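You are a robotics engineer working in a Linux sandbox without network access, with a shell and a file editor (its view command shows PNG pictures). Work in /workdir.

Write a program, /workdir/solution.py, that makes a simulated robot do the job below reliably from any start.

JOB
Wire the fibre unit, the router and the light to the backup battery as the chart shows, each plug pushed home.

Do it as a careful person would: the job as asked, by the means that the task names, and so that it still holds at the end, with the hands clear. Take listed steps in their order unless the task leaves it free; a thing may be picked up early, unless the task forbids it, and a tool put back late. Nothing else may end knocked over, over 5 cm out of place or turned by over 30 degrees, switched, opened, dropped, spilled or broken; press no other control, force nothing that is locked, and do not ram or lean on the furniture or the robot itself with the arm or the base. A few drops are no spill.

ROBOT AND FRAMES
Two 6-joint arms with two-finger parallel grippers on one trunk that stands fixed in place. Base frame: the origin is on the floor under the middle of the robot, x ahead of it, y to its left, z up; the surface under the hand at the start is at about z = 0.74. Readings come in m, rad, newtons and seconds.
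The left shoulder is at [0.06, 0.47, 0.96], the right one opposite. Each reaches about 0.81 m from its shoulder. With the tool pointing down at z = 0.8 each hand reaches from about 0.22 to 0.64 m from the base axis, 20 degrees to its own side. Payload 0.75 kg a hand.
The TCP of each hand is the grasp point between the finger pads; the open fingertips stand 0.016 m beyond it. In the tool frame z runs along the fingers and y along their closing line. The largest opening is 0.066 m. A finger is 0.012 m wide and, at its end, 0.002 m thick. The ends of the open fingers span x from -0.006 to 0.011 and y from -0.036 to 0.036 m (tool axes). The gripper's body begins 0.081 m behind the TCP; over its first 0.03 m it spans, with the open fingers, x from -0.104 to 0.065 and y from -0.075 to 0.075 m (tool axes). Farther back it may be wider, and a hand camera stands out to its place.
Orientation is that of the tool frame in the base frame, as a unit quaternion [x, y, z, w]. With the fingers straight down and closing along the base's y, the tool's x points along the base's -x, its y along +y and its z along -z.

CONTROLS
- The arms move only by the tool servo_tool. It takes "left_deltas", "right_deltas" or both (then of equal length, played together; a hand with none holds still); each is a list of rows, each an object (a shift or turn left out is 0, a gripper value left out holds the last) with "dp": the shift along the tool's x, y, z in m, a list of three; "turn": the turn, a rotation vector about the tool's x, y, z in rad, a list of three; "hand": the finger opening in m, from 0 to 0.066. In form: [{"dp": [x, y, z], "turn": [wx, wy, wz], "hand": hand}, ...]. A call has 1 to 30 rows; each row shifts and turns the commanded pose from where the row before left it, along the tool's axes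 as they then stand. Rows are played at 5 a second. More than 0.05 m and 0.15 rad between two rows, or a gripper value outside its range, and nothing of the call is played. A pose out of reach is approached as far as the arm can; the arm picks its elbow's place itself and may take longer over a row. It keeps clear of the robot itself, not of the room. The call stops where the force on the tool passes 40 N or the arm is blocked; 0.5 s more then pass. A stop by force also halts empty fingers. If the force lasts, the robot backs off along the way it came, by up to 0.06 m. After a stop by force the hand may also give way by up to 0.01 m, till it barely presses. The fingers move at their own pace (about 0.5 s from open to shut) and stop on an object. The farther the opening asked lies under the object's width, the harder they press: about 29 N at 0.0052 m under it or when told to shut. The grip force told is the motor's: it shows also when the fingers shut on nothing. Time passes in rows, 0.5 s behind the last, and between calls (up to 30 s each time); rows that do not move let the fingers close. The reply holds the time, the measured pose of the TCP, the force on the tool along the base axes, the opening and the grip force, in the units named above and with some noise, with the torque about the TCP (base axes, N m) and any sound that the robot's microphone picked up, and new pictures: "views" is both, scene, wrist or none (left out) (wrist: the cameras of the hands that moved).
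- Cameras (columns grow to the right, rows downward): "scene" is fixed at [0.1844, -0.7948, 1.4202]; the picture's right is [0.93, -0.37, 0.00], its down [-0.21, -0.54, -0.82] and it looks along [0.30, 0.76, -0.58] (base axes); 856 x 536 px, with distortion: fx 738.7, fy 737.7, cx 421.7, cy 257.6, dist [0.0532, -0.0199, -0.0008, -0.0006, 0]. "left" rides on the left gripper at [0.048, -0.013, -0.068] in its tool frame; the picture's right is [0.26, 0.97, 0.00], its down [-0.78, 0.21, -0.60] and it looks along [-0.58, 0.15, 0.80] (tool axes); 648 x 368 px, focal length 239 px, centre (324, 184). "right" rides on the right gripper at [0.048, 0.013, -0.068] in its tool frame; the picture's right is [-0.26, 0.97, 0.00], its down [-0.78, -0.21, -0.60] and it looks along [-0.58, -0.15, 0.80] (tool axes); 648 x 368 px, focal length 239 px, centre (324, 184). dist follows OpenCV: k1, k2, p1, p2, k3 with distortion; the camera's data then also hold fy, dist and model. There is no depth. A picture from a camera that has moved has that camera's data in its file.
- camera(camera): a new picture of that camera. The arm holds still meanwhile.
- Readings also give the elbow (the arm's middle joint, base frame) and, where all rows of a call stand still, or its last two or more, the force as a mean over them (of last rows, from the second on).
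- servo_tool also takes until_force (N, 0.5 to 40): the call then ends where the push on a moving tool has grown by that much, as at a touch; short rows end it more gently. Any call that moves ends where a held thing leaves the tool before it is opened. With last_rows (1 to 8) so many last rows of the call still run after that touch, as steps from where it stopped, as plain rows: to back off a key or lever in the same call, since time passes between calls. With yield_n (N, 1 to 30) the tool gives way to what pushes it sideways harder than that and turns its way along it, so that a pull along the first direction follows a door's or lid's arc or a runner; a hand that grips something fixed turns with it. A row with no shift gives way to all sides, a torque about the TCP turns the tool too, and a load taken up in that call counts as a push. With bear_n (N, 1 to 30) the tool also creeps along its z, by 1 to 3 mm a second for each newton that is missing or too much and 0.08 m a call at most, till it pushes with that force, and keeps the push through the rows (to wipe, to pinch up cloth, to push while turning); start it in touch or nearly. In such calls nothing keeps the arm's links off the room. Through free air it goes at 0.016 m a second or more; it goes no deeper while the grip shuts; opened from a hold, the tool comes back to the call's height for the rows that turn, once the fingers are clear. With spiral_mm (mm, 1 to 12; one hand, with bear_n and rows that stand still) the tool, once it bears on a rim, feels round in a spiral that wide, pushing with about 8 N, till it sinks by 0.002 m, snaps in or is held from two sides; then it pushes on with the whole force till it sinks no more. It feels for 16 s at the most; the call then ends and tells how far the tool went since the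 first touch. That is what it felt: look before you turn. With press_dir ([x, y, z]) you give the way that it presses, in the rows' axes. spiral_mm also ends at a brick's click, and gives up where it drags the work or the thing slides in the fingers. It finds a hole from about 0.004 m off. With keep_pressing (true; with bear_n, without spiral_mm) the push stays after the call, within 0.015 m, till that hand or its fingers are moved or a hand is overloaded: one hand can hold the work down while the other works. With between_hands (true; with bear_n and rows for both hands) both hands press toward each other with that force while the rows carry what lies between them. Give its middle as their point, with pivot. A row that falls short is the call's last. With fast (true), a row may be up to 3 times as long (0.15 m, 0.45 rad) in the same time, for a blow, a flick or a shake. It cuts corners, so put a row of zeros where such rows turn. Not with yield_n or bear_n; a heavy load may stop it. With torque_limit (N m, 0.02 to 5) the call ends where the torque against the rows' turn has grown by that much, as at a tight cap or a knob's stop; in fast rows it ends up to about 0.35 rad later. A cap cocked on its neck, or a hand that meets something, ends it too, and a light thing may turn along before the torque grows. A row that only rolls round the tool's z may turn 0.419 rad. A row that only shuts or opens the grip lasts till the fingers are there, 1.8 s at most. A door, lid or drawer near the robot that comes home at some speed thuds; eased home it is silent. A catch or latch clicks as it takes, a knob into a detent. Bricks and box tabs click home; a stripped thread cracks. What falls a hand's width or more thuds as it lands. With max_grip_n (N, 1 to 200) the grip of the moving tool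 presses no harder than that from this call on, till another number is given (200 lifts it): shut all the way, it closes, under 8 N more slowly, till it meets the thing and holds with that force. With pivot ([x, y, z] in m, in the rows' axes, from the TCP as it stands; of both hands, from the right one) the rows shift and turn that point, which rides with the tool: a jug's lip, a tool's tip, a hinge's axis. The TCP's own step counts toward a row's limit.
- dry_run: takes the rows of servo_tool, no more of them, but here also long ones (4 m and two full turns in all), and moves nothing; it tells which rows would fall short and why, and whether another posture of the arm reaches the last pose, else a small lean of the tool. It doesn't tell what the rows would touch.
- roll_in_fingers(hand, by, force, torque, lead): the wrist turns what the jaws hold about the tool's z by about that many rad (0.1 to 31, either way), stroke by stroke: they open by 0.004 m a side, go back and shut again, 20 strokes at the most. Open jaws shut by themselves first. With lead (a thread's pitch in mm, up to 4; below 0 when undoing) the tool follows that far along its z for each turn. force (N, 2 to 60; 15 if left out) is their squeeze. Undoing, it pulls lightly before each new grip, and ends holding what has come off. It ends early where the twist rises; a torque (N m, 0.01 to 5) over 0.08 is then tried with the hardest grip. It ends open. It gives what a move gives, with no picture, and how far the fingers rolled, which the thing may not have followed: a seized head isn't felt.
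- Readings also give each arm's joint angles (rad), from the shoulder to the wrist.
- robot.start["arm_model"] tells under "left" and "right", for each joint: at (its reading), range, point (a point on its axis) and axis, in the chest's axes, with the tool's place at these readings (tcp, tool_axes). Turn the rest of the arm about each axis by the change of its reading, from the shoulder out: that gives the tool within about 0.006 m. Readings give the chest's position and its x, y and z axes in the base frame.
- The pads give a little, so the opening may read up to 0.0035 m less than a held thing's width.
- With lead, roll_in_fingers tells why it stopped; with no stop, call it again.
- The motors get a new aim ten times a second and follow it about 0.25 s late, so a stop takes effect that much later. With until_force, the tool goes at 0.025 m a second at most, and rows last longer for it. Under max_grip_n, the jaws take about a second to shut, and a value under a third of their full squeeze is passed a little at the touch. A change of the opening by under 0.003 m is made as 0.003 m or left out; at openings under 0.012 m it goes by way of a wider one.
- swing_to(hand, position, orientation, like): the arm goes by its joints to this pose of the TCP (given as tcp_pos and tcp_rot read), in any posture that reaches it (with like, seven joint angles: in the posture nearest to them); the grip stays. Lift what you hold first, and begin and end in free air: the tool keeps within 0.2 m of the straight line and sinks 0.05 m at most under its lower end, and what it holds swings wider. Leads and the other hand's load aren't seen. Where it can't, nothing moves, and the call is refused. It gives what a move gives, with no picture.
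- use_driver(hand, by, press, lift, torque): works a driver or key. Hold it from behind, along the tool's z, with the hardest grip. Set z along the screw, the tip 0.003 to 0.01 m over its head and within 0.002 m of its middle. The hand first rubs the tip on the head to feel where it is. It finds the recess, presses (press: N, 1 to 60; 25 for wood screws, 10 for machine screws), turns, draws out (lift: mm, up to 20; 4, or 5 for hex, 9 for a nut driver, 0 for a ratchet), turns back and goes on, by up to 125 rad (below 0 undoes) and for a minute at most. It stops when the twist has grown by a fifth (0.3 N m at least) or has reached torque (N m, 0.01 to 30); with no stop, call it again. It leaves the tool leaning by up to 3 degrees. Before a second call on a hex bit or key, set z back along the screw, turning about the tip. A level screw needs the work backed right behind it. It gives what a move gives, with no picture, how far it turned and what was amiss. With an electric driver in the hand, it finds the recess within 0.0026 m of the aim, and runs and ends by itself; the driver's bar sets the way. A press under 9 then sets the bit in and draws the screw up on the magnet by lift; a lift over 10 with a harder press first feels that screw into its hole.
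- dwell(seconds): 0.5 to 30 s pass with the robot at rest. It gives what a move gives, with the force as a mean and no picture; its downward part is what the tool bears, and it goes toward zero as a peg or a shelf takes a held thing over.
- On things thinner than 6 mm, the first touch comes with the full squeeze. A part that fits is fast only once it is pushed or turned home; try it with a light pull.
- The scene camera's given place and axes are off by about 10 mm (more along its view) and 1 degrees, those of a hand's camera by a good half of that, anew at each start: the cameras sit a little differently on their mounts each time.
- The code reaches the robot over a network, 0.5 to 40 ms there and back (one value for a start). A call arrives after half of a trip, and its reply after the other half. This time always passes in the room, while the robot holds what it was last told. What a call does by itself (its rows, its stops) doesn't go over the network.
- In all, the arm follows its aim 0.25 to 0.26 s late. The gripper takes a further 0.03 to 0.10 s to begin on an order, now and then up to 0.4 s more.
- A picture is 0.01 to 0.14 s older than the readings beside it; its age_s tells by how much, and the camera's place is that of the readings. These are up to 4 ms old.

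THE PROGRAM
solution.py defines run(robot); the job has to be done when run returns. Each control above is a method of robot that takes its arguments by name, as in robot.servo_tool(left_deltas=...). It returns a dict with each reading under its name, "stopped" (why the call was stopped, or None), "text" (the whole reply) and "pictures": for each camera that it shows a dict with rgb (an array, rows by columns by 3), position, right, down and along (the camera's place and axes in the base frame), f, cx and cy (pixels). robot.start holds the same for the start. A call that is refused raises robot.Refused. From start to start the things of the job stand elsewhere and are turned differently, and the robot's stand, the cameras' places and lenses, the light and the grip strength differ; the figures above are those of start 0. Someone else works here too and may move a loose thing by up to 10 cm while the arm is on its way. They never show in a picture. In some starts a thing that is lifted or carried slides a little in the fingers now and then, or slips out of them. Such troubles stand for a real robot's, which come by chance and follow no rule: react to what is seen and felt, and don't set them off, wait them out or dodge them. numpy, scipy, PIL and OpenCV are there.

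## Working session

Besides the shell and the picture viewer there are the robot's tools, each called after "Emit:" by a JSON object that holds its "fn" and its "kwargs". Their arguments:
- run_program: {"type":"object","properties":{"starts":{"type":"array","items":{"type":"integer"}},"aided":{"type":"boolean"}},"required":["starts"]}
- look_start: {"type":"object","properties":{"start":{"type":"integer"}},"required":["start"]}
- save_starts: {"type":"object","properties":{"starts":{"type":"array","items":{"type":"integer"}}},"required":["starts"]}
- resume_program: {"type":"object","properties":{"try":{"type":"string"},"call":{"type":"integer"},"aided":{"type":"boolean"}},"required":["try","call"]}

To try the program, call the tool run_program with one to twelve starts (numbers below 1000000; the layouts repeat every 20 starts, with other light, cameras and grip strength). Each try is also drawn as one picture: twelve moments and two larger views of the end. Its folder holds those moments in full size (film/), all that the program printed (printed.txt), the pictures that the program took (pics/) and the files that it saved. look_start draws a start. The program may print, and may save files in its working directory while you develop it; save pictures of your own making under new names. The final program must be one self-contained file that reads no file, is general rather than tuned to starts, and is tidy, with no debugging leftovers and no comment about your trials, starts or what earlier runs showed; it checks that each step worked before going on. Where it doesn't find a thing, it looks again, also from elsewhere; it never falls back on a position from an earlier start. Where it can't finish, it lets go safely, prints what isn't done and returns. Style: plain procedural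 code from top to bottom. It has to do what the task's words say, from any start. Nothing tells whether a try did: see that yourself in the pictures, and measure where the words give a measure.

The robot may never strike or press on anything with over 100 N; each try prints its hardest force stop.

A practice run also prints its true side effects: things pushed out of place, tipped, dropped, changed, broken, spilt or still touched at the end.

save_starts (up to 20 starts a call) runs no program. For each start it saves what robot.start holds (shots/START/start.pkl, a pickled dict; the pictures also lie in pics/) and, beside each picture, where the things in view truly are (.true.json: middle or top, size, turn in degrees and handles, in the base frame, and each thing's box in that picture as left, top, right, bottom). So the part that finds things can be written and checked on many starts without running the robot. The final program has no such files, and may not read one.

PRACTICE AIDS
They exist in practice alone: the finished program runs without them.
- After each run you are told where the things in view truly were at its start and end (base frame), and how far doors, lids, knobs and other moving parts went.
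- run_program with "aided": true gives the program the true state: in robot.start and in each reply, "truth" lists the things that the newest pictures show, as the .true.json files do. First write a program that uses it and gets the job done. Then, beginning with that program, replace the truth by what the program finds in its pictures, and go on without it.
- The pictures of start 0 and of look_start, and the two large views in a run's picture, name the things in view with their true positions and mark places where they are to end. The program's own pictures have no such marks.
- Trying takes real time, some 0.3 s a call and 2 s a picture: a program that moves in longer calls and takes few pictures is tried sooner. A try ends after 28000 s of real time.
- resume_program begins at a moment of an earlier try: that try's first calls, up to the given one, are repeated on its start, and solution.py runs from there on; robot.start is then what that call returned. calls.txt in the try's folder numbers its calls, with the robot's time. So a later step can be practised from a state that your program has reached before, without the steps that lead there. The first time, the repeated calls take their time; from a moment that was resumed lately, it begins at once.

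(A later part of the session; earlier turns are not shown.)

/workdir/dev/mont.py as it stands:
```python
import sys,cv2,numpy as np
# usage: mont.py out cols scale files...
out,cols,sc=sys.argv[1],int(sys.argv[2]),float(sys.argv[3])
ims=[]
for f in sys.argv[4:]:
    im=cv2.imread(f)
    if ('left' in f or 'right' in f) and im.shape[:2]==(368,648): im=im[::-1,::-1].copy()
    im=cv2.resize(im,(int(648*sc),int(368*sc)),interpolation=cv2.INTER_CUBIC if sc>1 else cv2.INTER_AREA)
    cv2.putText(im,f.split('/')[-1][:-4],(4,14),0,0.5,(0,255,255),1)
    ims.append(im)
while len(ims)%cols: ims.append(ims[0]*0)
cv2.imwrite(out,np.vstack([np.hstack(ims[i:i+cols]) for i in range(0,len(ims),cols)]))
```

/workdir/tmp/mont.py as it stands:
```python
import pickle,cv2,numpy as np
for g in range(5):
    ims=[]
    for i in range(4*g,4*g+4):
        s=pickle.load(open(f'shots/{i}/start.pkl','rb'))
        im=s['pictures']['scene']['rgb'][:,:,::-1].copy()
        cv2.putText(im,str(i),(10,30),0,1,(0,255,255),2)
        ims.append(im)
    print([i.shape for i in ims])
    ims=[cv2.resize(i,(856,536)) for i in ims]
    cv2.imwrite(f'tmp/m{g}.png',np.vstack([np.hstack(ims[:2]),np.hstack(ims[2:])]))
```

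```bash
cd /workdir; cat > dev/geo.py <<'E'
import pickle,json,numpy as np,cv2
from scipy.spatial.transform import Rotation as Rot
from scipy.optimize import least_squares
np.set_printoptions(precision=4, suppress=True, linewidth=200)
def camof(p):
    R=np.array([p['right'],p['down'],p['along']]).T
    R=Rot.from_matrix(R).as_matrix()
    return dict(R=R,t=np.array(p['position'],float),f=p['f'],fy=p.get('fy',p['f']),cx=p['cx'],cy=p['cy'],dist=np.array(p.get('dist',[0]*5),float))
def proj(c,X):
    Y=(np.asarray(X)-c['t'])@c['R']; x=Y[...,0]/Y[...,2]; y=Y[...,1]/Y[...,2]
    k1,k2,p1,p2,k3=c['dist']; r=x*x+y*y; g=1+k1*r+k2*r*r+k3*r**3
    return np.stack([c['cx']+c['f']*(x*g+2*p1*x*y+p2*(r+2*x*x)),c['cy']+c['fy']*(y*g+p1*(r+2*y*y)+2*p2*x*y)],-1)
def ray(c,uv):
    K=np.array([[c['f'],0,c['cx']],[0,c['fy'],c['cy']],[0,0,1]])
    n=cv2.undistortPoints(np.array(uv,float).reshape(-1,1,2),K,c['dist']).reshape(-1,2)
    return np.c_[n,np.ones(len(n))]@c['R'].T
def hit(c,uv,p,n):
    d=ray(c,uv); return c['t']+d*(((np.array(p)-c['t'])@n)/(d@n))[:,None]
def moved(c,x):
    d=dict(c); d['R']=Rot.from_rotvec(x[3:6]).as_matrix()@c['R']; d['t']=c['t']+x[:3]; return d
def corners(t):
    a=np.radians(t['yaw']);s=t['size']
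    u=np.array([np.cos(a),np.sin(a),0]);w=np.array([-np.sin(a),np.cos(a),0])
    return np.array([np.array(t['centre'])+[0,0,0.0004]+i*u*s[0]/2+j*w*s[2]/2+k*np.array([0,0,s[1]/2]) for i in(-1,1) for j in(-1,1) for k in(-1,1)])
E
cat > tmp/a2.py <<'E'
import sys; sys.path.insert(0,'dev')
from geo import *
s=pickle.load(open('shots/14/start.pkl','rb'));c=camof(s['pictures']['scene'])
T=[t for t in json.load(open('shots/14/pics/000_scene.true.json'))['things'] if 'plug' in t['name']]
for t in T:
    u=proj(c,corners(t));print(t['name'],t['box'],u.min(0).round(1),u.max(0).round(1))
z=lambda P:(np.array(P)+.5)/4-.5+[340,170]
D={'fibre':[(93,290),(220,375),(91,152),(217,218),(378,187),(116,240),(181,281)],
'router':[(271,412),(453,538),(270,260),(456,378),(655,322),(308,364),(403,425)],
'bat':[(522,582),(856,815),(525,374),(868,585),(1108,503),(573,537),(676,604),(789,677)],
'light':[(963,885),(1146,1013),(977,693),(1168,812),(1352,733),(1055,851)]}
B=hit(c,z([p for v in D.values() for p in v[:2]]),[0,0,.74],np.array([0,0,1.]));print(B)
d=B[0]-B[-1];d/=np.linalg.norm(d);n=np.array([d[1],-d[0],0]);o=B.mean(0);R=np.array([n,d,[0,0,1]]).T
print((B-o)@R)
for k,v in D.items():
    P=hit(c,z(v),o,n);print(k);print(((P-o)@R).round(4)); print('back',(hit(c,z(v[4:5]),P[3],np.array([0,0,1.]))-o)@R)
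E
python3 tmp/a2.py
```

```text
Traceback (most recent call last):
  File "/workdir/tmp/a2.py", line 6, in <module>
    u=proj(c,corners(t));print(t['name'],t['box'],u.min(0).round(1),u.max(0).round(1))
                                         ~^^^^^^^
KeyError: 'box'
```

```bash
cd /workdir; sed -i "s/t\['box'\]/t.get('box',t)/" tmp/a2.py; python3 tmp/a2.py
```

```text
blue plug {'name': 'blue plug', 'centre': [0.364, 0.317, 0.746], 'size': [0.016, 0.013, 0.051], 'yaw': 21.0, 'tilt': 90, 'foot_top_z': [0.74, 0.753]} [259.5 253.4] [289.1 271.2]
blue plug [410, 298, 442, 315] [390.7 296.5] [425.3 318.1]
black plug [358, 288, 373, 302] [330.1 286.5] [358.4 307. ]
black plug [502, 359, 534, 378] [481.  355.4] [518.5 382.7]
red plug [241, 249, 254, 262] [222.  248.5] [240. 267.]
red plug [387, 398, 411, 423] [365.8 394.7] [396.7 429.3]
white plug [361, 348, 389, 368] [341.3 346.3] [375.2 374.2]
white plug [540, 459, 584, 488] [517.3 451.9] [565.8 493.2]
[[ 0.5357  0.3258  0.74  ]
 [ 0.5354  0.216   0.74  ]
 [ 0.5338  0.1734  0.74  ]
 [ 0.5316  0.0427  0.74  ]
 [ 0.5325  0.0011  0.74  ]
 [ 0.5286 -0.1786  0.74  ]
 [ 0.5293 -0.2245  0.74  ]
 [ 0.5276 -0.2977  0.74  ]]
[[-0.0003  0.3186 -0.    ]
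 [ 0.0008  0.2087 -0.    ]
 [-0.0002  0.1661 -0.    ]
 [-0.0007  0.0354 -0.    ]
 [ 0.0008 -0.0062 -0.    ]
 [-0.0007 -0.1859 -0.    ]
 [ 0.0006 -0.2318 -0.    ]
 [-0.0003 -0.3051 -0.    ]]
fibre
[[-0.      0.3191 -0.0002]
 [-0.      0.2073  0.0007]
 [-0.      0.3162  0.0662]
 [-0.      0.2076  0.0711]
 [-0.      0.0888  0.1225]
 [-0.      0.2957  0.0317]
 [-0.      0.2387  0.0323]]
back [[0.0751 0.2022 0.0711]]
router
[[-0.      0.1665 -0.0002]
 [ 0.      0.0364 -0.0006]
 [-0.      0.1662  0.0668]
 [ 0.      0.0365  0.065 ]
 [-0.     -0.0749  0.1278]
 [-0.      0.138   0.0321]
 [-0.      0.0705  0.0324]]
back [[0.093  0.0382 0.065 ]]
bat
[[ 0.     -0.0072  0.0007]
 [-0.     -0.1851 -0.0007]
 [-0.     -0.0053  0.0825]
 [-0.     -0.1819  0.0797]
 [-0.     -0.2699  0.1454]
 [-0.     -0.0361  0.0318]
 [-0.     -0.0931  0.0317]
 [-0.     -0.1502  0.0319]]
back [[ 0.102  -0.1816  0.0797]]
light
[[-0.     -0.2323  0.0005]
 [ 0.     -0.3049 -0.0002]
 [-0.     -0.2301  0.066 ]
 [-0.     -0.3032  0.0653]
 [-0.     -0.3557  0.1175]
 [-0.     -0.2658  0.0315]]
back [[ 0.0753 -0.3022  0.0653]]
```

```bash
cd /workdir
cat > dev/lib0.py <<'E'
import pickle, time
import numpy as np, cv2
from scipy.spatial.transform import Rotation as Rot
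np.set_printoptions(precision=4, suppress=True, linewidth=200)
LOG = []
def pose(r, h):
    return np.array(r[h + '_tcp_pos']), Rot.from_quat(r[h + '_tcp_rot']).as_matrix()
def tool_rot(yaw, tilt, roll=0.0):
    down = np.diag([-1., 1., -1.])
    return Rot.from_euler('ZXY', [yaw, roll, -tilt]).as_matrix() @ down
def rows_to(p0, R0, p1, R1, step=0.04, turn=0.13, hand=None):
    rv = Rot.from_matrix(R0.T @ R1).as_rotvec()
    n = int(max(1, np.ceil(np.linalg.norm(p1 - p0) / step), np.ceil(np.linalg.norm(rv) / turn)))
    rows = []; R = R0
    for i in range(n):
        row = {'dp': (R.T @ (p1 - p0) / n).tolist(), 'turn': (rv / n).tolist()}
        if hand is not None: row['hand'] = hand
        rows.append(row); R = R @ Rot.from_rotvec(rv / n).as_matrix()
    return rows
S = {}
def begin(robot):
    S['r'] = robot.start
    LOG.append(('start', {}, robot.start, ''))
    for h in ('left', 'right'): S[h] = pose(robot.start, h)
def call(robot, name, tag='', **kw):
    t = time.time()
    r = getattr(robot, name)(**kw)
    LOG.append((name, kw, r, tag))
    if 'left_tcp_pos' in r: S['r'] = r
    r['real'] = time.time() - t
    return r
def show(tag, r, h):
    p, R = pose(r, h)
    print(len(LOG) - 1, tag, 't', r['clock'], 'p', p, 'zxy', np.degrees(Rot.from_matrix(R @ np.diag([-1., 1., -1.])).as_euler('ZXY')).round(1), 'c-m', ((S[h][0] - p) * 1e3).round(1), 'F', r[h + '_contact_force'], 'w', r[h + '_grip_width'], r[h + '_grip_force'], r['stopped'], {k: v for k, v in r.items() if not k.startswith(('left', 'right', 'chest', 'text', 'truth', 'pictures', 'real', 'clock', 'stopped'))})
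def move(robot, h, p, R, hand=None, step=0.04, still=0, tag='', **kw):
    p0, R0 = S[h]
    rows = rows_to(p0, R0, np.array(p, float), R, hand=hand, step=step) + [{}] * still
    S[h] = (np.array(p, float), R)
    while len(rows) > 30:
        call(robot, 'servo_tool', **{h + '_deltas': rows[:30]}); rows = rows[30:]
    r = call(robot, 'servo_tool', tag=tag, **{h + '_deltas': rows}, **kw)
    r['cmd'] = S[h]
    return r
def dump():
    pickle.dump(LOG, open('log.pkl', 'wb'))
E
cat > dev/e2.py <<'E'
def run(robot):
    begin(robot)
    rng = np.random.default_rng(int(robot.start['left_tcp_pos'][0] * 1e4))
    for h, s in (('left', 1), ('right', -1)):
        o = 'right' if h == 'left' else 'left'
        move(robot, o, [0.30, -s * 0.33, 1.0], tool_rot(0, 0))
        for y in (0.33, 0.26, 0.2, 0.14, 0.08, 0.03):
            for x, z, tl in ((0.38, 0.88, 0.35), (0.45, 0.81, 0.55)):
                r = move(robot, h, [x, s * y, z], tool_rot(rng.uniform(-.2, .2), tl + rng.uniform(-.1, .1)), still=3, views='wrist', tag='dev')
        for y, yaw in ((0.1, -1.5), (0.0, -1.5), (0.2, 0), (0.3, 1.4), (0.2, 1.4)):
            r = move(robot, h, [0.38, s * y, 0.84], tool_rot(s * yaw, 0.5), still=3, views='wrist', tag='pick'); show('', r, h)
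        for w in (0.05, 0.035, 0.02, 0.0, 0.066):
            r = call(robot, 'servo_tool', tag='fing', **{h + '_deltas': [{'hand': w}, {}, {}]}, views='wrist')
        move(robot, h, [0.30, s * 0.33, 1.0], tool_rot(0, 0), views='scene')
    dump()
E
cat dev/lib0.py dev/e2.py > solution.py
```

```text
(no output)
```

Emit:
{"fn": "run_program", "kwargs": {"starts": [0,1,4,14], "aided": true}}

```text
start 0: the program ran to its end; ended at 93 s after 48 calls; force stops 0; side effects: none; picture: runs/003_start0/film.png
truly, at the start (base frame, m): blue lead middle [0.396, 0.12, 0.743]; blue plug middle [0.381, 0.257, 0.746], turned 6.0 degrees; blue plug middle [0.411, -0.016, 0.746], turned -174.0 degrees; black lead middle [0.436, -0.028, 0.743]; black plug middle [0.468, 0.114, 0.746], turned -12.0 degrees; black plug middle [0.405, -0.171, 0.746], turned 168.0 degrees; red lead middle [0.337, 0.008, 0.742]; red plug middle [0.289, 0.26, 0.746], turned 11.0 degrees; red plug middle [0.384, -0.243, 0.746], turned -169.0 degrees; white lead middle [0.44, -0.108, 0.744]; white plug middle [0.439, 0.037, 0.747], turned 6.0 degrees; white plug middle [0.427, -0.253, 0.746], turned 173.0 degrees
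truly, at the end (base frame, m): blue lead middle [0.396, 0.12, 0.743]; blue plug middle [0.381, 0.257, 0.746], turned 6.0 degrees; blue plug middle [0.411, -0.016, 0.746], turned -174.0 degrees; black lead middle [0.436, -0.028, 0.743]; black plug middle [0.405, -0.171, 0.746], turned 168.0 degrees; red lead middle [0.337, 0.008, 0.742]; red plug middle [0.289, 0.26, 0.746], turned 11.0 degrees; red plug middle [0.384, -0.243, 0.746], turned -169.0 degrees; white lead middle [0.44, -0.108, 0.744]; white plug middle [0.439, 0.037, 0.747], turned 6.0 degrees; white plug middle [0.427, -0.253, 0.746], turned 173.0 degrees
0.0339],
       [ 0.8754,  0.0707, -0.4782],
       [-0.4794, -0.    , -0.8776]]))}
15  t 29.1 p [0.3812 0.0012 0.8454] zxy [-86.2   0.3 -28.9] c-m [-1.2 -1.2 -5.4] F [-7.5, 9.7, 0.3] w 0.0659 0.2 None {'cmd': (array([0.38, 0.  , 0.84]), array([[-0.0621,  0.9975,  0.0339],
       [ 0.8754,  0.0707, -0.4782],
       [-0.4794, -0.    , -0.8776]]))}
16  t 32.6 p [0.378  0.1977 0.8347] zxy [ -0.4   0.6 -28.2] c-m [2.  2.3 5.3] F [5.8, -6.6, -4.4] w 0.0659 0.1 None {'cmd': (array([0.38, 0.2 , 0.84]), array([[-0.8776,  0.    ,  0.4794],
       [ 0.    ,  1.    ,  0.    ],
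       [-0.4794,  0.    , -0.8776]]))}
17  t 35.9 p [0.3786 0.297  0.844 ] zxy [ 79.6  -0.6 -28.2] c-m [ 1.4  3.  -4. ] F [-6.8, 5.2, 0.5] w 0.0659 0.1 None {'cmd': (array([0.38, 0.3 , 0.84]), array([[-0.1492, -0.9854,  0.0815],
       [-0.8648,  0.17  ,  0.4724],
       [-0.4794,  0.    , -0.8776]]))}
18  t 37.7 p [0.3793 0.1992 0.8442] zxy [ 79.9  -0.5 -28.3] c-m [ 0.7  0.8 -4.2] F [-5.9, 8.5, 1.1] w 0.0659 0.1 None {'cmd': (array([0.38, 0.2 , 0.84]), array([[-0.1492, -0.9854,  0.0815],
       [-0.8648,  0.17  ,  0.4724],
       [-0.4794,  0.    , -0.8776]]))}
38  t 72.8 p [ 0.3779 -0.1005  0.8277] zxy [ 86.2   0.8 -27.8] c-m [ 2.1  0.5 12.3] F [5.8, 5.6, -5.4] w 0.0659 0.2 None {'cmd': (array([ 0.38, -0.1 ,  0.84]), array([[-0.0621, -0.9975,  0.0339],
       [-0.8754,  0.0707,  0.4782],
       [-0.4794,  0.    , -0.8776]]))}
39  t 74.5 p [ 0.3794 -0.0017  0.843 ] zxy [ 86.   -0.3 -28.7] c-m [ 0.6  1.7 -3. ] F [-7.2, -8.9, 1.5] w 0.0659 0.0 None {'cmd': (array([ 0.38, -0.  ,  0.84]), array([[-0.0621, -0.9975,  0.0339],
       [-0.8754,  0.0707,  0.4782],
       [-0.4794,  0.    , -0.8776]]))}
40  t 78.1 p [ 0.3791 -0.1991  0.8328] zxy [  0.3  -0.8 -27.8] c-m [ 0.9 -0.9  7.2] F [5.7, 7.6, -6.0] w 0.0659 0.0 None {'cmd': (array([ 0.38, -0.2 ,  0.84]), array([[-0.8776,  0.    ,  0.4794],
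       [ 0.    ,  1.    ,  0.    ],
       [-0.4794,  0.    , -0.8776]]))}
41  t 81.4 p [ 0.3786 -0.2979  0.8438] zxy [-80.    0.2 -28.3] c-m [ 1.4 -2.1 -3.8] F [-5.9, -5.6, 2.3] w 0.0659 0.0 None {'cmd': (array([ 0.38, -0.3 ,  0.84]), array([[-0.1492,  0.9854,  0.0815],
       [ 0.8648,  0.17  , -0.4724],
       [-0.4794,  0.    , -0.8776]]))}
42  t 83.2 p [ 0.3796 -0.1983  0.8427] zxy [-80.2   0.2 -28.4] c-m [ 0.4 -1.7 -2.7] F [-5.8, -9.3, 2.1] w 0.0659 0.1 None {'cmd': (array([ 0.38, -0.2 ,  0.84]), array([[-0.1492,  0.9854,  0.0815],
       [ 0.8648,  0.17  , -0.4724],
       [-0.4794,  0.    , -0.8776]]))}

start 1: the program ran to its end; ended at 93 s after 48 calls; force stops 0; side effects: none; picture: runs/003_start1/film.png
truly, at the start (base frame, m): blue lead middle [0.471, 0.06, 0.743]; blue plug middle [0.468, 0.197, 0.746], turned 2.0 degrees; blue plug middle [0.466, -0.078, 0.746], turned 176.0 degrees; black lead middle [0.44, -0.104, 0.743]; black plug middle [0.453, 0.041, 0.746], turned -4.0 degrees; black plug middle [0.424, -0.249, 0.746], turned 174.0 degrees; red lead middle [0.389, 0.066, 0.742]; red plug middle [0.429, 0.319, 0.746], turned -9.0 degrees; red plug middle [0.348, -0.186, 0.746], turned 171.0 degrees; white lead middle [0.465, -0.295, 0.743]; white plug middle [0.494, -0.152, 0.746], turned -11.0 degrees; white plug middle [0.437, -0.437, 0.746], turned 169.0 degrees
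truly, at the end (base frame, m): blue lead middle [0.471, 0.06, 0.743]; blue plug middle [0.468, 0.197, 0.746], turned 2.0 degrees; blue plug middle [0.466, -0.078, 0.746], turned 176.0 degrees; black lead middle [0.44, -0.104, 0.743]; black plug middle [0.453, 0.041, 0.746], turned -4.0 degrees; black plug middle [0.424, -0.249, 0.746], turned 174.0 degrees; red lead middle [0.389, 0.066, 0.742]; red plug middle [0.429, 0.319, 0.746], turned -9.0 degrees; red plug middle [0.348, -0.186, 0.746], turned 171.0 degrees; white lead middle [0.465, -0.295, 0.743]; white plug middle [0.494, -0.152, 0.746], turned -11.0 degrees; white plug middle [0.437, -0.437, 0.746], turned 169.0 degrees
0339],
       [ 0.8754,  0.0707, -0.4782],
       [-0.4794, -0.    , -0.8776]]))}
15  t 28.5 p [0.3796 0.0017 0.8433] zxy [-86.    0.1 -28.9] c-m [ 0.4 -1.7 -3.3] F [-6.7, 9.0, 0.8] w 0.0659 0.0 None {'cmd': (array([0.38, 0.  , 0.84]), array([[-0.0621,  0.9975,  0.0339],
       [ 0.8754,  0.0707, -0.4782],
       [-0.4794, -0.    , -0.8776]]))}
16  t 32.0 p [0.3798 0.1995 0.834 ] zxy [ -0.2   0.1 -28.2] c-m [0.2 0.5 6. ] F [7.2, -6.1, -5.7] w 0.0659 0.0 None {'cmd': (array([0.38, 0.2 , 0.84]), array([[-0.8776,  0.    ,  0.4794],
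       [ 0.    ,  1.    ,  0.    ],
       [-0.4794,  0.    , -0.8776]]))}
17  t 35.4 p [0.379  0.298  0.8442] zxy [ 79.8  -0.1 -28.1] c-m [ 1.   2.  -4.2] F [-6.6, 4.5, 0.5] w 0.0659 0.0 None {'cmd': (array([0.38, 0.3 , 0.84]), array([[-0.1492, -0.9854,  0.0815],
       [-0.8648,  0.17  ,  0.4724],
       [-0.4794,  0.    , -0.8776]]))}
18  t 37.1 p [0.3809 0.2    0.845 ] zxy [ 80.1  -0.1 -28.4] c-m [-0.9  0.  -5. ] F [-7.0, 9.4, 1.1] w 0.0659 0.1 None {'cmd': (array([0.38, 0.2 , 0.84]), array([[-0.1492, -0.9854,  0.0815],
       [-0.8648,  0.17  ,  0.4724],
       [-0.4794,  0.    , -0.8776]]))}
38  t 72.9 p [ 0.3793 -0.0995  0.8288] zxy [ 86.    0.9 -27.7] c-m [ 0.7 -0.5 11.2] F [8.2, 8.1, -4.9] w 0.0659 0.1 None {'cmd': (array([ 0.38, -0.1 ,  0.84]), array([[-0.0621, -0.9975,  0.0339],
       [-0.8754,  0.0707,  0.4782],
       [-0.4794,  0.    , -0.8776]]))}
39  t 74.6 p [ 0.3811 -0.0007  0.8427] zxy [ 85.9  -0.2 -28.6] c-m [-1.1  0.7 -2.7] F [-8.1, -10.9, 1.4] w 0.0659 0.0 None {'cmd': (array([ 0.38, -0.  ,  0.84]), array([[-0.0621, -0.9975,  0.0339],
       [-0.8754,  0.0707,  0.4782],
       [-0.4794,  0.    , -0.8776]]))}
40  t 78.2 p [ 0.3791 -0.199   0.8327] zxy [  0.4  -0.4 -28.2] c-m [ 0.9 -1.   7.3] F [5.8, 7.7, -4.9] w 0.0659 0.2 None {'cmd': (array([ 0.38, -0.2 ,  0.84]), array([[-0.8776,  0.    ,  0.4794],
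       [ 0.    ,  1.    ,  0.    ],
       [-0.4794,  0.    , -0.8776]]))}
41  t 81.5 p [ 0.3782 -0.2993  0.8428] zxy [-80.1   0.2 -28.5] c-m [ 1.8 -0.7 -2.8] F [-4.6, -2.8, 1.6] w 0.0659 0.0 None {'cmd': (array([ 0.38, -0.3 ,  0.84]), array([[-0.1492,  0.9854,  0.0815],
       [ 0.8648,  0.17  , -0.4724],
       [-0.4794,  0.    , -0.8776]]))}
42  t 83.3 p [ 0.3805 -0.203   0.8416] zxy [-80.3   0.3 -28.4] c-m [-0.5  3.  -1.6] F [-7.6, -10.0, 0.9] w 0.0659 0.0 None {'cmd': (array([ 0.38, -0.2 ,  0.84]), array([[-0.1492,  0.9854,  0.0815],
       [ 0.8648,  0.17  , -0.4724],
       [-0.4794,  0.    , -0.8776]]))}

start 4: the program ran to its end; ended at 93 s after 48 calls; force stops 0; side effects: none; picture: runs/003_start4/film.png
truly, at the start (base frame, m): blue lead middle [0.446, 0.051, 0.743]; blue plug middle [0.424, 0.187, 0.746], turned 9.0 degrees; blue plug middle [0.469, -0.085, 0.746], turned -171.0 degrees; black lead middle [0.365, -0.123, 0.743]; black plug middle [0.346, 0.021, 0.746], turned 8.0 degrees; black plug middle [0.385, -0.267, 0.746], turned -172.0 degrees; red lead middle [0.294, -0.106, 0.742]; red plug middle [0.311, 0.15, 0.746], turned -4.0 degrees; red plug middle [0.278, -0.361, 0.746], turned 176.0 degrees; white lead middle [0.426, -0.256, 0.743]; white plug middle [0.407, -0.112, 0.746], turned 8.0 degrees; white plug middle [0.446, -0.401, 0.746], turned -172.0 degrees; wiring chart middle [0.753, -0.227, 0.873], turned -86.0 degrees
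truly, at the end (base frame, m): blue lead middle [0.446, 0.051, 0.743]; blue plug middle [0.424, 0.187, 0.746], turned 9.0 degrees; blue plug middle [0.469, -0.085, 0.746], turned -171.0 degrees; black lead middle [0.365, -0.123, 0.743]; black plug middle [0.346, 0.021, 0.746], turned 8.0 degrees; black plug middle [0.385, -0.267, 0.746], turned -172.0 degrees; red lead middle [0.294, -0.106, 0.742]; red plug middle [0.311, 0.15, 0.746], turned -4.0 degrees; red plug middle [0.278, -0.361, 0.746], turned 176.0 degrees; white lead middle [0.426, -0.256, 0.743]; white plug middle [0.407, -0.112, 0.746], turned 8.0 degrees; white plug middle [0.446, -0.401, 0.746], turned -172.0 degrees
,  0.9975,  0.0339],
       [ 0.8754,  0.0707, -0.4782],
       [-0.4794, -0.    , -0.8776]]))}
15  t 28.3 p [0.3818 0.0015 0.8441] zxy [-85.9   0.4 -28.9] c-m [-1.8 -1.5 -4.1] F [-7.1, 8.6, 1.2] w 0.066 0.2 None {'cmd': (array([0.38, 0.  , 0.84]), array([[-0.0621,  0.9975,  0.0339],
       [ 0.8754,  0.0707, -0.4782],
       [-0.4794, -0.    , -0.8776]]))}
16  t 31.8 p [0.3796 0.1986 0.8345] zxy [ -0.3   0.3 -28. ] c-m [0.4 1.4 5.5] F [5.8, -7.8, -4.0] w 0.066 0.0 None {'cmd': (array([0.38, 0.2 , 0.84]), array([[-0.8776,  0.    ,  0.4794],
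       [ 0.    ,  1.    ,  0.    ],
       [-0.4794,  0.    , -0.8776]]))}
17  t 35.1 p [0.3792 0.2976 0.842 ] zxy [ 79.6  -0.4 -28. ] c-m [ 0.8  2.4 -2. ] F [-6.5, 6.3, 1.4] w 0.066 0.1 None {'cmd': (array([0.38, 0.3 , 0.84]), array([[-0.1492, -0.9854,  0.0815],
       [-0.8648,  0.17  ,  0.4724],
       [-0.4794,  0.    , -0.8776]]))}
18  t 36.9 p [0.3808 0.2019 0.8442] zxy [ 79.9  -0.4 -28. ] c-m [-0.8 -1.9 -4.2] F [-6.5, 8.5, 1.4] w 0.066 0.0 None {'cmd': (array([0.38, 0.2 , 0.84]), array([[-0.1492, -0.9854,  0.0815],
       [-0.8648,  0.17  ,  0.4724],
       [-0.4794,  0.    , -0.8776]]))}
38  t 72.8 p [ 0.3751 -0.1023  0.8249] zxy [ 86.    1.4 -27.2] c-m [ 4.9  2.3 15.1] F [1.4, 1.5, -5.9] w 0.066 0.0 None {'cmd': (array([ 0.38, -0.1 ,  0.84]), array([[-0.0621, -0.9975,  0.0339],
       [-0.8754,  0.0707,  0.4782],
       [-0.4794,  0.    , -0.8776]]))}
39  t 74.5 p [ 0.3812 -0.0029  0.8423] zxy [ 85.9  -0.1 -28.7] c-m [-1.2  2.9 -2.3] F [-8.0, -9.2, 0.3] w 0.066 0.2 None {'cmd': (array([ 0.38, -0.  ,  0.84]), array([[-0.0621, -0.9975,  0.0339],
       [-0.8754,  0.0707,  0.4782],
       [-0.4794,  0.    , -0.8776]]))}
40  t 78.1 p [ 0.3786 -0.2002  0.8314] zxy [  0.2  -0.8 -28. ] c-m [1.4 0.2 8.6] F [4.7, 5.4, -5.6] w 0.066 0.0 None {'cmd': (array([ 0.38, -0.2 ,  0.84]), array([[-0.8776,  0.    ,  0.4794],
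       [ 0.    ,  1.    ,  0.    ],
       [-0.4794,  0.    , -0.8776]]))}
41  t 81.4 p [ 0.3794 -0.2975  0.8435] zxy [-79.6   0.3 -28.6] c-m [ 0.6 -2.5 -3.5] F [-7.0, -5.2, 1.3] w 0.066 0.1 None {'cmd': (array([ 0.38, -0.3 ,  0.84]), array([[-0.1492,  0.9854,  0.0815],
       [ 0.8648,  0.17  , -0.4724],
       [-0.4794,  0.    , -0.8776]]))}
42  t 83.1 p [ 0.3789 -0.2013  0.8427] zxy [-80.2   0.3 -28.6] c-m [ 1.1  1.3 -2.7] F [-6.9, -7.9, 0.6] w 0.066 0.0 None {'cmd': (array([ 0.38, -0.2 ,  0.84]), array([[-0.1492,  0.9854,  0.0815],
       [ 0.8648,  0.17  , -0.4724],
       [-0.4794,  0.    , -0.8776]]))}

start 14: the program ran to its end; ended at 92 s after 48 calls; force stops 0; side effects: none; picture: runs/003_start14/film.png
truly, at the start (base frame, m): blue lead middle [0.414, 0.189, 0.743]; blue plug middle [0.364, 0.317, 0.746], turned 21.0 degrees; blue plug middle [0.464, 0.061, 0.746], turned -159.0 degrees; black lead middle [0.437, 0.0, 0.743]; black plug middle [0.402, 0.142, 0.746], turned 14.0 degrees; black plug middle [0.472, -0.141, 0.746], turned -166.0 degrees; red lead middle [0.307, 0.119, 0.742]; red plug middle [0.311, 0.374, 0.746], turned -1.0 degrees; red plug middle [0.303, -0.137, 0.746], turned 179.0 degrees; white lead middle [0.361, -0.17, 0.743]; white plug middle [0.334, -0.026, 0.746], turned 10.0 degrees; white plug middle [0.387, -0.313, 0.746], turned -170.0 degrees
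truly, at the end (base frame, m): blue lead middle [0.414, 0.189, 0.743]; blue plug middle [0.364, 0.317, 0.746], turned 21.0 degrees; blue plug middle [0.464, 0.061, 0.746], turned -159.0 degrees; black lead middle [0.437, 0.0, 0.743]; black plug middle [0.402, 0.142, 0.746], turned 14.0 degrees; black plug middle [0.472, -0.141, 0.746], turned -166.0 degrees; red lead middle [0.307, 0.119, 0.742]; red plug middle [0.311, 0.374, 0.746], turned -1.0 degrees; red plug middle [0.303, -0.137, 0.746], turned 179.0 degrees; white lead middle [0.361, -0.17, 0.743]; white plug middle [0.334, -0.026, 0.746], turned 10.0 degrees; white plug middle [0.387, -0.313, 0.746], turned -170.0 degrees
39],
       [ 0.8754,  0.0707, -0.4782],
       [-0.4794, -0.    , -0.8776]]))}
15  t 28.3 p [ 0.3799 -0.0021  0.8447] zxy [-85.8   0.2 -29. ] c-m [ 0.1  2.1 -4.7] F [-7.7, 9.2, 0.6] w 0.0659 0.0 None {'cmd': (array([0.38, 0.  , 0.84]), array([[-0.0621,  0.9975,  0.0339],
       [ 0.8754,  0.0707, -0.4782],
       [-0.4794, -0.    , -0.8776]]))}
16  t 31.8 p [0.3766 0.1985 0.8335] zxy [ -0.2   0.4 -28.2] c-m [3.4 1.5 6.5] F [4.6, -5.1, -5.0] w 0.0659 0.0 None {'cmd': (array([0.38, 0.2 , 0.84]), array([[-0.8776,  0.    ,  0.4794],
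       [ 0.    ,  1.    ,  0.    ],
       [-0.4794,  0.    , -0.8776]]))}
17  t 35.1 p [0.3778 0.2991 0.8433] zxy [ 79.7  -0.3 -28.1] c-m [ 2.2  0.9 -3.3] F [-6.4, 5.9, 1.5] w 0.0659 0.0 None {'cmd': (array([0.38, 0.3 , 0.84]), array([[-0.1492, -0.9854,  0.0815],
       [-0.8648,  0.17  ,  0.4724],
       [-0.4794,  0.    , -0.8776]]))}
18  t 36.9 p [0.3779 0.2022 0.8401] zxy [ 79.9  -0.3 -28.3] c-m [ 2.1 -2.2 -0.1] F [-6.6, 9.0, 0.9] w 0.0659 0.1 None {'cmd': (array([0.38, 0.2 , 0.84]), array([[-0.1492, -0.9854,  0.0815],
       [-0.8648,  0.17  ,  0.4724],
       [-0.4794,  0.    , -0.8776]]))}
38  t 71.8 p [ 0.3782 -0.0994  0.8285] zxy [ 85.9   1.2 -27.6] c-m [ 1.8 -0.6 11.5] F [3.6, 3.9, -5.6] w 0.0659 0.1 None {'cmd': (array([ 0.38, -0.1 ,  0.84]), array([[-0.0621, -0.9975,  0.0339],
       [-0.8754,  0.0707,  0.4782],
       [-0.4794,  0.    , -0.8776]]))}
39  t 73.5 p [ 0.383  -0.0022  0.8428] zxy [ 85.9  -0.1 -28.7] c-m [-3.   2.2 -2.8] F [-8.2, -9.6, 0.9] w 0.0659 0.0 None {'cmd': (array([ 0.38, -0.  ,  0.84]), array([[-0.0621, -0.9975,  0.0339],
       [-0.8754,  0.0707,  0.4782],
       [-0.4794,  0.    , -0.8776]]))}
40  t 77.0 p [ 0.3802 -0.1985  0.8319] zxy [ -0.2  -0.2 -28.1] c-m [-0.2 -1.5  8.1] F [5.0, 6.3, -5.5] w 0.0659 0.0 None {'cmd': (array([ 0.38, -0.2 ,  0.84]), array([[-0.8776,  0.    ,  0.4794],
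       [ 0.    ,  1.    ,  0.    ],
       [-0.4794,  0.    , -0.8776]]))}
41  t 80.4 p [ 0.3776 -0.2969  0.8425] zxy [-80.2   0.1 -28.1] c-m [ 2.4 -3.1 -2.5] F [-7.9, -5.7, 1.1] w 0.0659 0.0 None {'cmd': (array([ 0.38, -0.3 ,  0.84]), array([[-0.1492,  0.9854,  0.0815],
       [ 0.8648,  0.17  , -0.4724],
       [-0.4794,  0.    , -0.8776]]))}
42  t 82.1 p [ 0.3792 -0.199   0.8436] zxy [-80.2  -0.  -28.2] c-m [ 0.8 -1.  -3.6] F [-6.7, -10.1, 1.4] w 0.0659 0.0 None {'cmd': (array([ 0.38, -0.2 ,  0.84]), array([[-0.1492,  0.9854,  0.0815],
       [ 0.8648,  0.17  , -0.4724],
       [-0.4794,  0.    , -0.8776]]))}
```

```bash
cd /workdir
sed -i "s/'real', 'clock', 'stopped'))})/'real', 'clock', 'stopped', 'cmd'))}, file=OUT)/; s/^LOG = \[\]/LOG = []; OUT = open('out.txt', 'w', buffering=1)/" dev/lib0.py
cat > dev/rowfit.py <<'E'
import sys; sys.path.insert(0,'/workdir/dev')
from geo import *
# row frame: x into the devices, y left, z up from table
BOX={'fibre':[0.209,0.319,0.075,0.066],'router':[0.036,0.166,0.09,0.065],'bat':[-0.186,-0.006,0.10,0.08],'light':[-0.305,-0.231,0.075,0.065]}
COL={'fibre':(200,190,180),'router':(55,50,48),'bat':(60,85,60),'light':(170,120,25)}
SOCK=[[0.2957,'r'],[0.2387,'d'],[0.138,'d'],[0.0705,'r'],[-0.036,'r'],[-0.093,'r'],[-0.150,'u'],[-0.266,'u']]
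ZH=0.032
def sample(img,uv):
    sh=uv.shape[:-1]; u=uv.reshape(-1,2).astype(np.float32); n=len(u); w=1000; pad=(-n)%w
    u=np.vstack([u,np.zeros((pad,2),np.float32)]).reshape(-1,w,2)
    o=cv2.remap(img,u,None,cv2.INTER_LINEAR,borderMode=cv2.BORDER_CONSTANT,borderValue=0)
    return o.reshape(n+pad,-1)[:n].reshape(*sh,-1)
def surf():
    P=[];C=[]
    for k,(y0,y1,d,h) in BOX.items():
        for y in np.arange(y0+.003,y1,.005):
            for z in np.arange(.003,h,.005):
                c=COL[k]
                for ys,t in SOCK:
                    if abs(y-ys)<.011 and abs(z-ZH)<.01: c=(180,145,60) if t=='d' else (150,135,120)
                    if abs(y-ys)<.003 and abs(z-ZH)<.003: c=(40,30,25)
                P.append((0,y,z));C.append(c)
            for x in np.arange(.004,d*.4,.01): P.append((x,y,h));C.append(np.array(COL[k])*1.25)
    for y in np.arange(-.35,.36,.005):
        for x in (-.005,-.012,-.02): P.append((x,y,0));C.append((190,145,95))
    return np.array(P),np.array(C,float)
def torow(c,row):
    R=Rot.from_euler('z',row[2]).as_matrix(); d=dict(c); d['R']=R.T@c['R']; d['t']=R.T@(c['t']-[row[0],row[1],0.74]); return d
def ncc(img,ok,uv,C,front=None):
    S=sample(img,uv); W=sample(ok,uv)[...,0]
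    if front is not None: W=W*front
    n=W.sum(-1)+1e-6
    Sm=S-((S*W[...,None]).sum(-2)/n[...,None])[...,None,:]; Cm=C-((C*W[...,None]).sum(-2)/n[...,None])[...,None,:]
    return ((Sm*Cm).sum(-1)*W).sum(-1)/np.sqrt(((Sm**2).sum(-1)*W).sum(-1)*((Cm**2).sum(-1)*W).sum(-1)+1e-6),n
def feat(C):
    C=np.asarray(C,np.float32); L=np.log(C+20); m=L.mean(-1)
    return np.stack([m,2*(L[...,0]-L[...,1]),1.5*(L[...,1]-L[...,2])],-1)
def scene_row(p):
    c=camof(p); P,C=surf(); img=cv2.GaussianBlur(feat(p['rgb']),(0,0),2); ok=np.ones(img.shape[:2],np.float32); C=feat(C)
    best=np.array([0.56,0,0]); 
    for sx,sy,sa,n,st in((.12,.15,.2,(13,13,9),12),(.02,.03,.05,(7,7,7),4),(.006,.01,.015,(5,5,5),2),(.002,.004,.005,(5,5,5),2)):
        H=np.stack(np.meshgrid(np.linspace(-sx,sx,n[0]),np.linspace(-sy,sy,n[1]),np.linspace(-sa,sa,n[2])),-1).reshape(-1,3)+best
        uv=np.array([proj(torow(c,h),P[::st]) for h in H]); s,_=ncc(img,ok,uv,C[::st]); best=H[s.argmax()]
    return best,s.max()
if __name__=='__main__':
    rows={}
    for i in range(20):
        s=pickle.load(open(f'/workdir/shots/{i}/start.pkl','rb')); b,sc=scene_row(s['pictures']['scene']); rows[i]=b; print(i,b[:2],np.degrees(b[2]).round(1),round(sc,2))
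    pickle.dump(rows,open('/workdir/tmp/rows.pkl','wb'))
E
time python3 dev/rowfit.py
```

```text
0 [ 0.5057 -0.035 ] -0.1 0.8
1 [ 0.5733 -0.015 ] 0.6 0.82
2 [ 0.518 -0.043] -0.2 0.8
3 [ 0.521 -0.003] -5.4 0.73
4 [ 0.519 -0.029] 0.3 0.7
5 [0.6277 0.028 ] -8.5 0.71
6 [0.5477 0.027 ] 0.0 0.78
7 [ 0.5537 -0.003 ] -8.4 0.72
8 [0.5173 0.022 ] 0.0 0.78
9 [0.5257 0.023 ] -1.5 0.77
10 [0.545 0.015] -2.6 0.73
11 [0.5667 0.018 ] -9.8 0.65
12 [0.5867 0.057 ] -0.8 0.71
13 [0.5783 0.079 ] 1.1 0.81
14 [0.5343 0.009 ] -0.8 0.84
15 [ 0.5323 -0.004 ] -0.3 0.79
16 [ 0.56  -0.023] -0.4 0.8
17 [ 0.5163 -0.043 ] -1.6 0.76
18 [0.5467 0.007 ] -0.1 0.84
19 [0.541 0.02 ] 0.1 0.84
real	0m5.364s
user	0m4.677s
sys	0m0.455s
```

```bash
cd /workdir; cat > dev/ba1.py <<'E'
from rowfit import *
rows=pickle.load(open('/workdir/tmp/rows.pkl','rb'))
P,C=surf();C=feat(C)
out=[]
for st in (0,1,4,14):
    L=pickle.load(open(f'/workdir/runs/003_start{st}/log.pkl','rb'))
    for h in ('left','right'):
        pics=[(i,r) for i,(n,kw,r,tag) in enumerate(L) if tag in('dev','pick') and h in r['pictures']]
        g=np.array([r['pictures'][h]['rgb'].max(2) for i,r in pics]); m=(np.percentile(g,90,axis=0)<95).astype(np.uint8)
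        ok=1-cv2.dilate(cv2.morphologyEx(m,cv2.MORPH_OPEN,np.ones((3,3))),np.ones((9,9))).astype(np.float32)
        for i,r in pics:
            if L[i][3]!='dev': continue
            p=r['pictures'][h]; c=torow(camof(p),rows[st]); img=cv2.GaussianBlur(feat(p['rgb']),(0,0),2)
            vis=(((P-c['t'])@c['R'])[:,2]>0.03); uv=proj(c,P); vis&=(uv[:,0]>-50)&(uv[:,0]<700)&(uv[:,1]>-50)&(uv[:,1]<420)
            Pv,Cv=P[vis],C[vis]
            rng=np.random.default_rng(0); best=np.zeros(6); sg=np.array([.015,.015,.006,.03,.03,.03]); mean=best; cov=np.diag(sg**2)
            for it in range(14):
                H=rng.multivariate_normal(mean,cov,300); sel=rng.choice(len(Pv),500)
                Rs=Rot.from_rotvec(H[:,3:]).as_matrix()@c['R']; Y=np.einsum('hnk,hkj->hnj',Pv[sel][None]-(c['t']+H[:,:3])[:,None],Rs)
                uv=Y[...,:2]/np.maximum(Y[...,2:],1e-3)*c['f']+[c['cx'],c['cy']]
                s,n=ncc(img,ok,uv,Cv[sel]); s=s-0.002*((H/sg)**2).sum(1)
                e=H[np.argsort(-s)[:40]]; mean=e.mean(0); cov=0.7*np.cov(e.T)+0.3*cov
            out.append(dict(st=st,h=h,i=i,pic=p,ok=ok,cam=moved(c,mean),r=r))
            print(st,h,i,(mean[:3]*1e3).round(0),np.degrees(mean[3:]).round(1),s.max().round(2)) if st==0 else 0
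pickle.dump(out,open('/workdir/tmp/ba1.pkl','wb'))
# rectified faces
ys=np.arange(0.34,-0.33,-0.0004);zs=np.arange(0.09,-0.01,-0.0004)
G=np.stack([np.zeros((len(zs),len(ys))),*np.meshgrid(ys,zs)],-1)
ims=[]
for o in [o for o in out if o['st']==14][1::4]:
    Y=(G-o['cam']['t'])@o['cam']['R']; uv=proj(o['cam'],G); uv[Y[...,2]<.01]=-9
    ims.append(sample(o['pic']['rgb'],uv))
cv2.imwrite('/workdir/tmp/a.png',np.vstack(ims)[:,:,::-1])
E
cd dev; time python3 ba1.py
```

```text
0 left 2 [-36.  11.   8.] [-2.9 -2.3 -2.3] 0.77
0 left 3 [-18. -13.   0.] [ 1.  -0.  -0.2] 0.65
0 left 4 [-8. -2.  3.] [-0.6 -0.3 -1.9] 0.8
0 left 5 [-36.   1.   3.] [-1.3 -1.7 -1.5] 0.79
0 left 6 [-13.  -1.   4.] [-0.9 -0.7 -2.4] 0.79
0 left 7 [-22.  -5.  -6.] [-1.6 -1.2 -1.8] 0.77
0 left 8 [-13. -12.   1.] [-0.4 -0.8 -1.5] 0.78
0 left 9 [ -7. -14.  -2.] [-0.2  0.8 -0.5] 0.69
0 left 10 [-12. -14.   1.] [ 0.  -0.4 -1.2] 0.73
0 left 11 [-19. -16.   3.] [ 1.1 -1.5 -0.5] 0.7
0 left 12 [-7. -0.  2.] [-1.5 -0.1 -3.3] 0.71
0 left 13 [-17.  -9.  -4.] [-0.5 -2.1 -2.5] 0.76
0 right 26 [ 2. -3.  5.] [ 3.6 -0.4 -5.6] 0.84
0 right 27 [-16.  -4.   4.] [ 3.4 -3.  -4.1] 0.8
0 right 28 [ -8. -12.   3.] [-1.1  0.3  0.8] 0.83
0 right 29 [-11.   2.   4.] [ 3.5 -1.7 -5. ] 0.83
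0 right 30 [-5. -8.  2.] [ 5.4 -0.4 -4.2] 0.84
0 right 31 [-15. -13.   2.] [ 4.3 -2.6 -3.6] 0.74
0 right 32 [-22.  -1.   8.] [ 3.2 -2.4 -6.8] 0.7
0 right 33 [-17.   2.   2.] [ 5.  -1.1 -3.9] 0.77
0 right 34 [-9.  4.  2.] [ 3.7 -0.9 -5.5] 0.62
0 right 35 [-8.  6.  2.] [ 4.2 -1.  -5.4] 0.72
0 right 36 [-10.   4.  -3.] [ 3.8 -1.2 -5.3] 0.78
0 right 37 [-12.   2.  -0.] [ 5.5 -1.1 -3.8] 0.72
real	0m41.926s
user	0m42.395s
sys	0m1.332s
```

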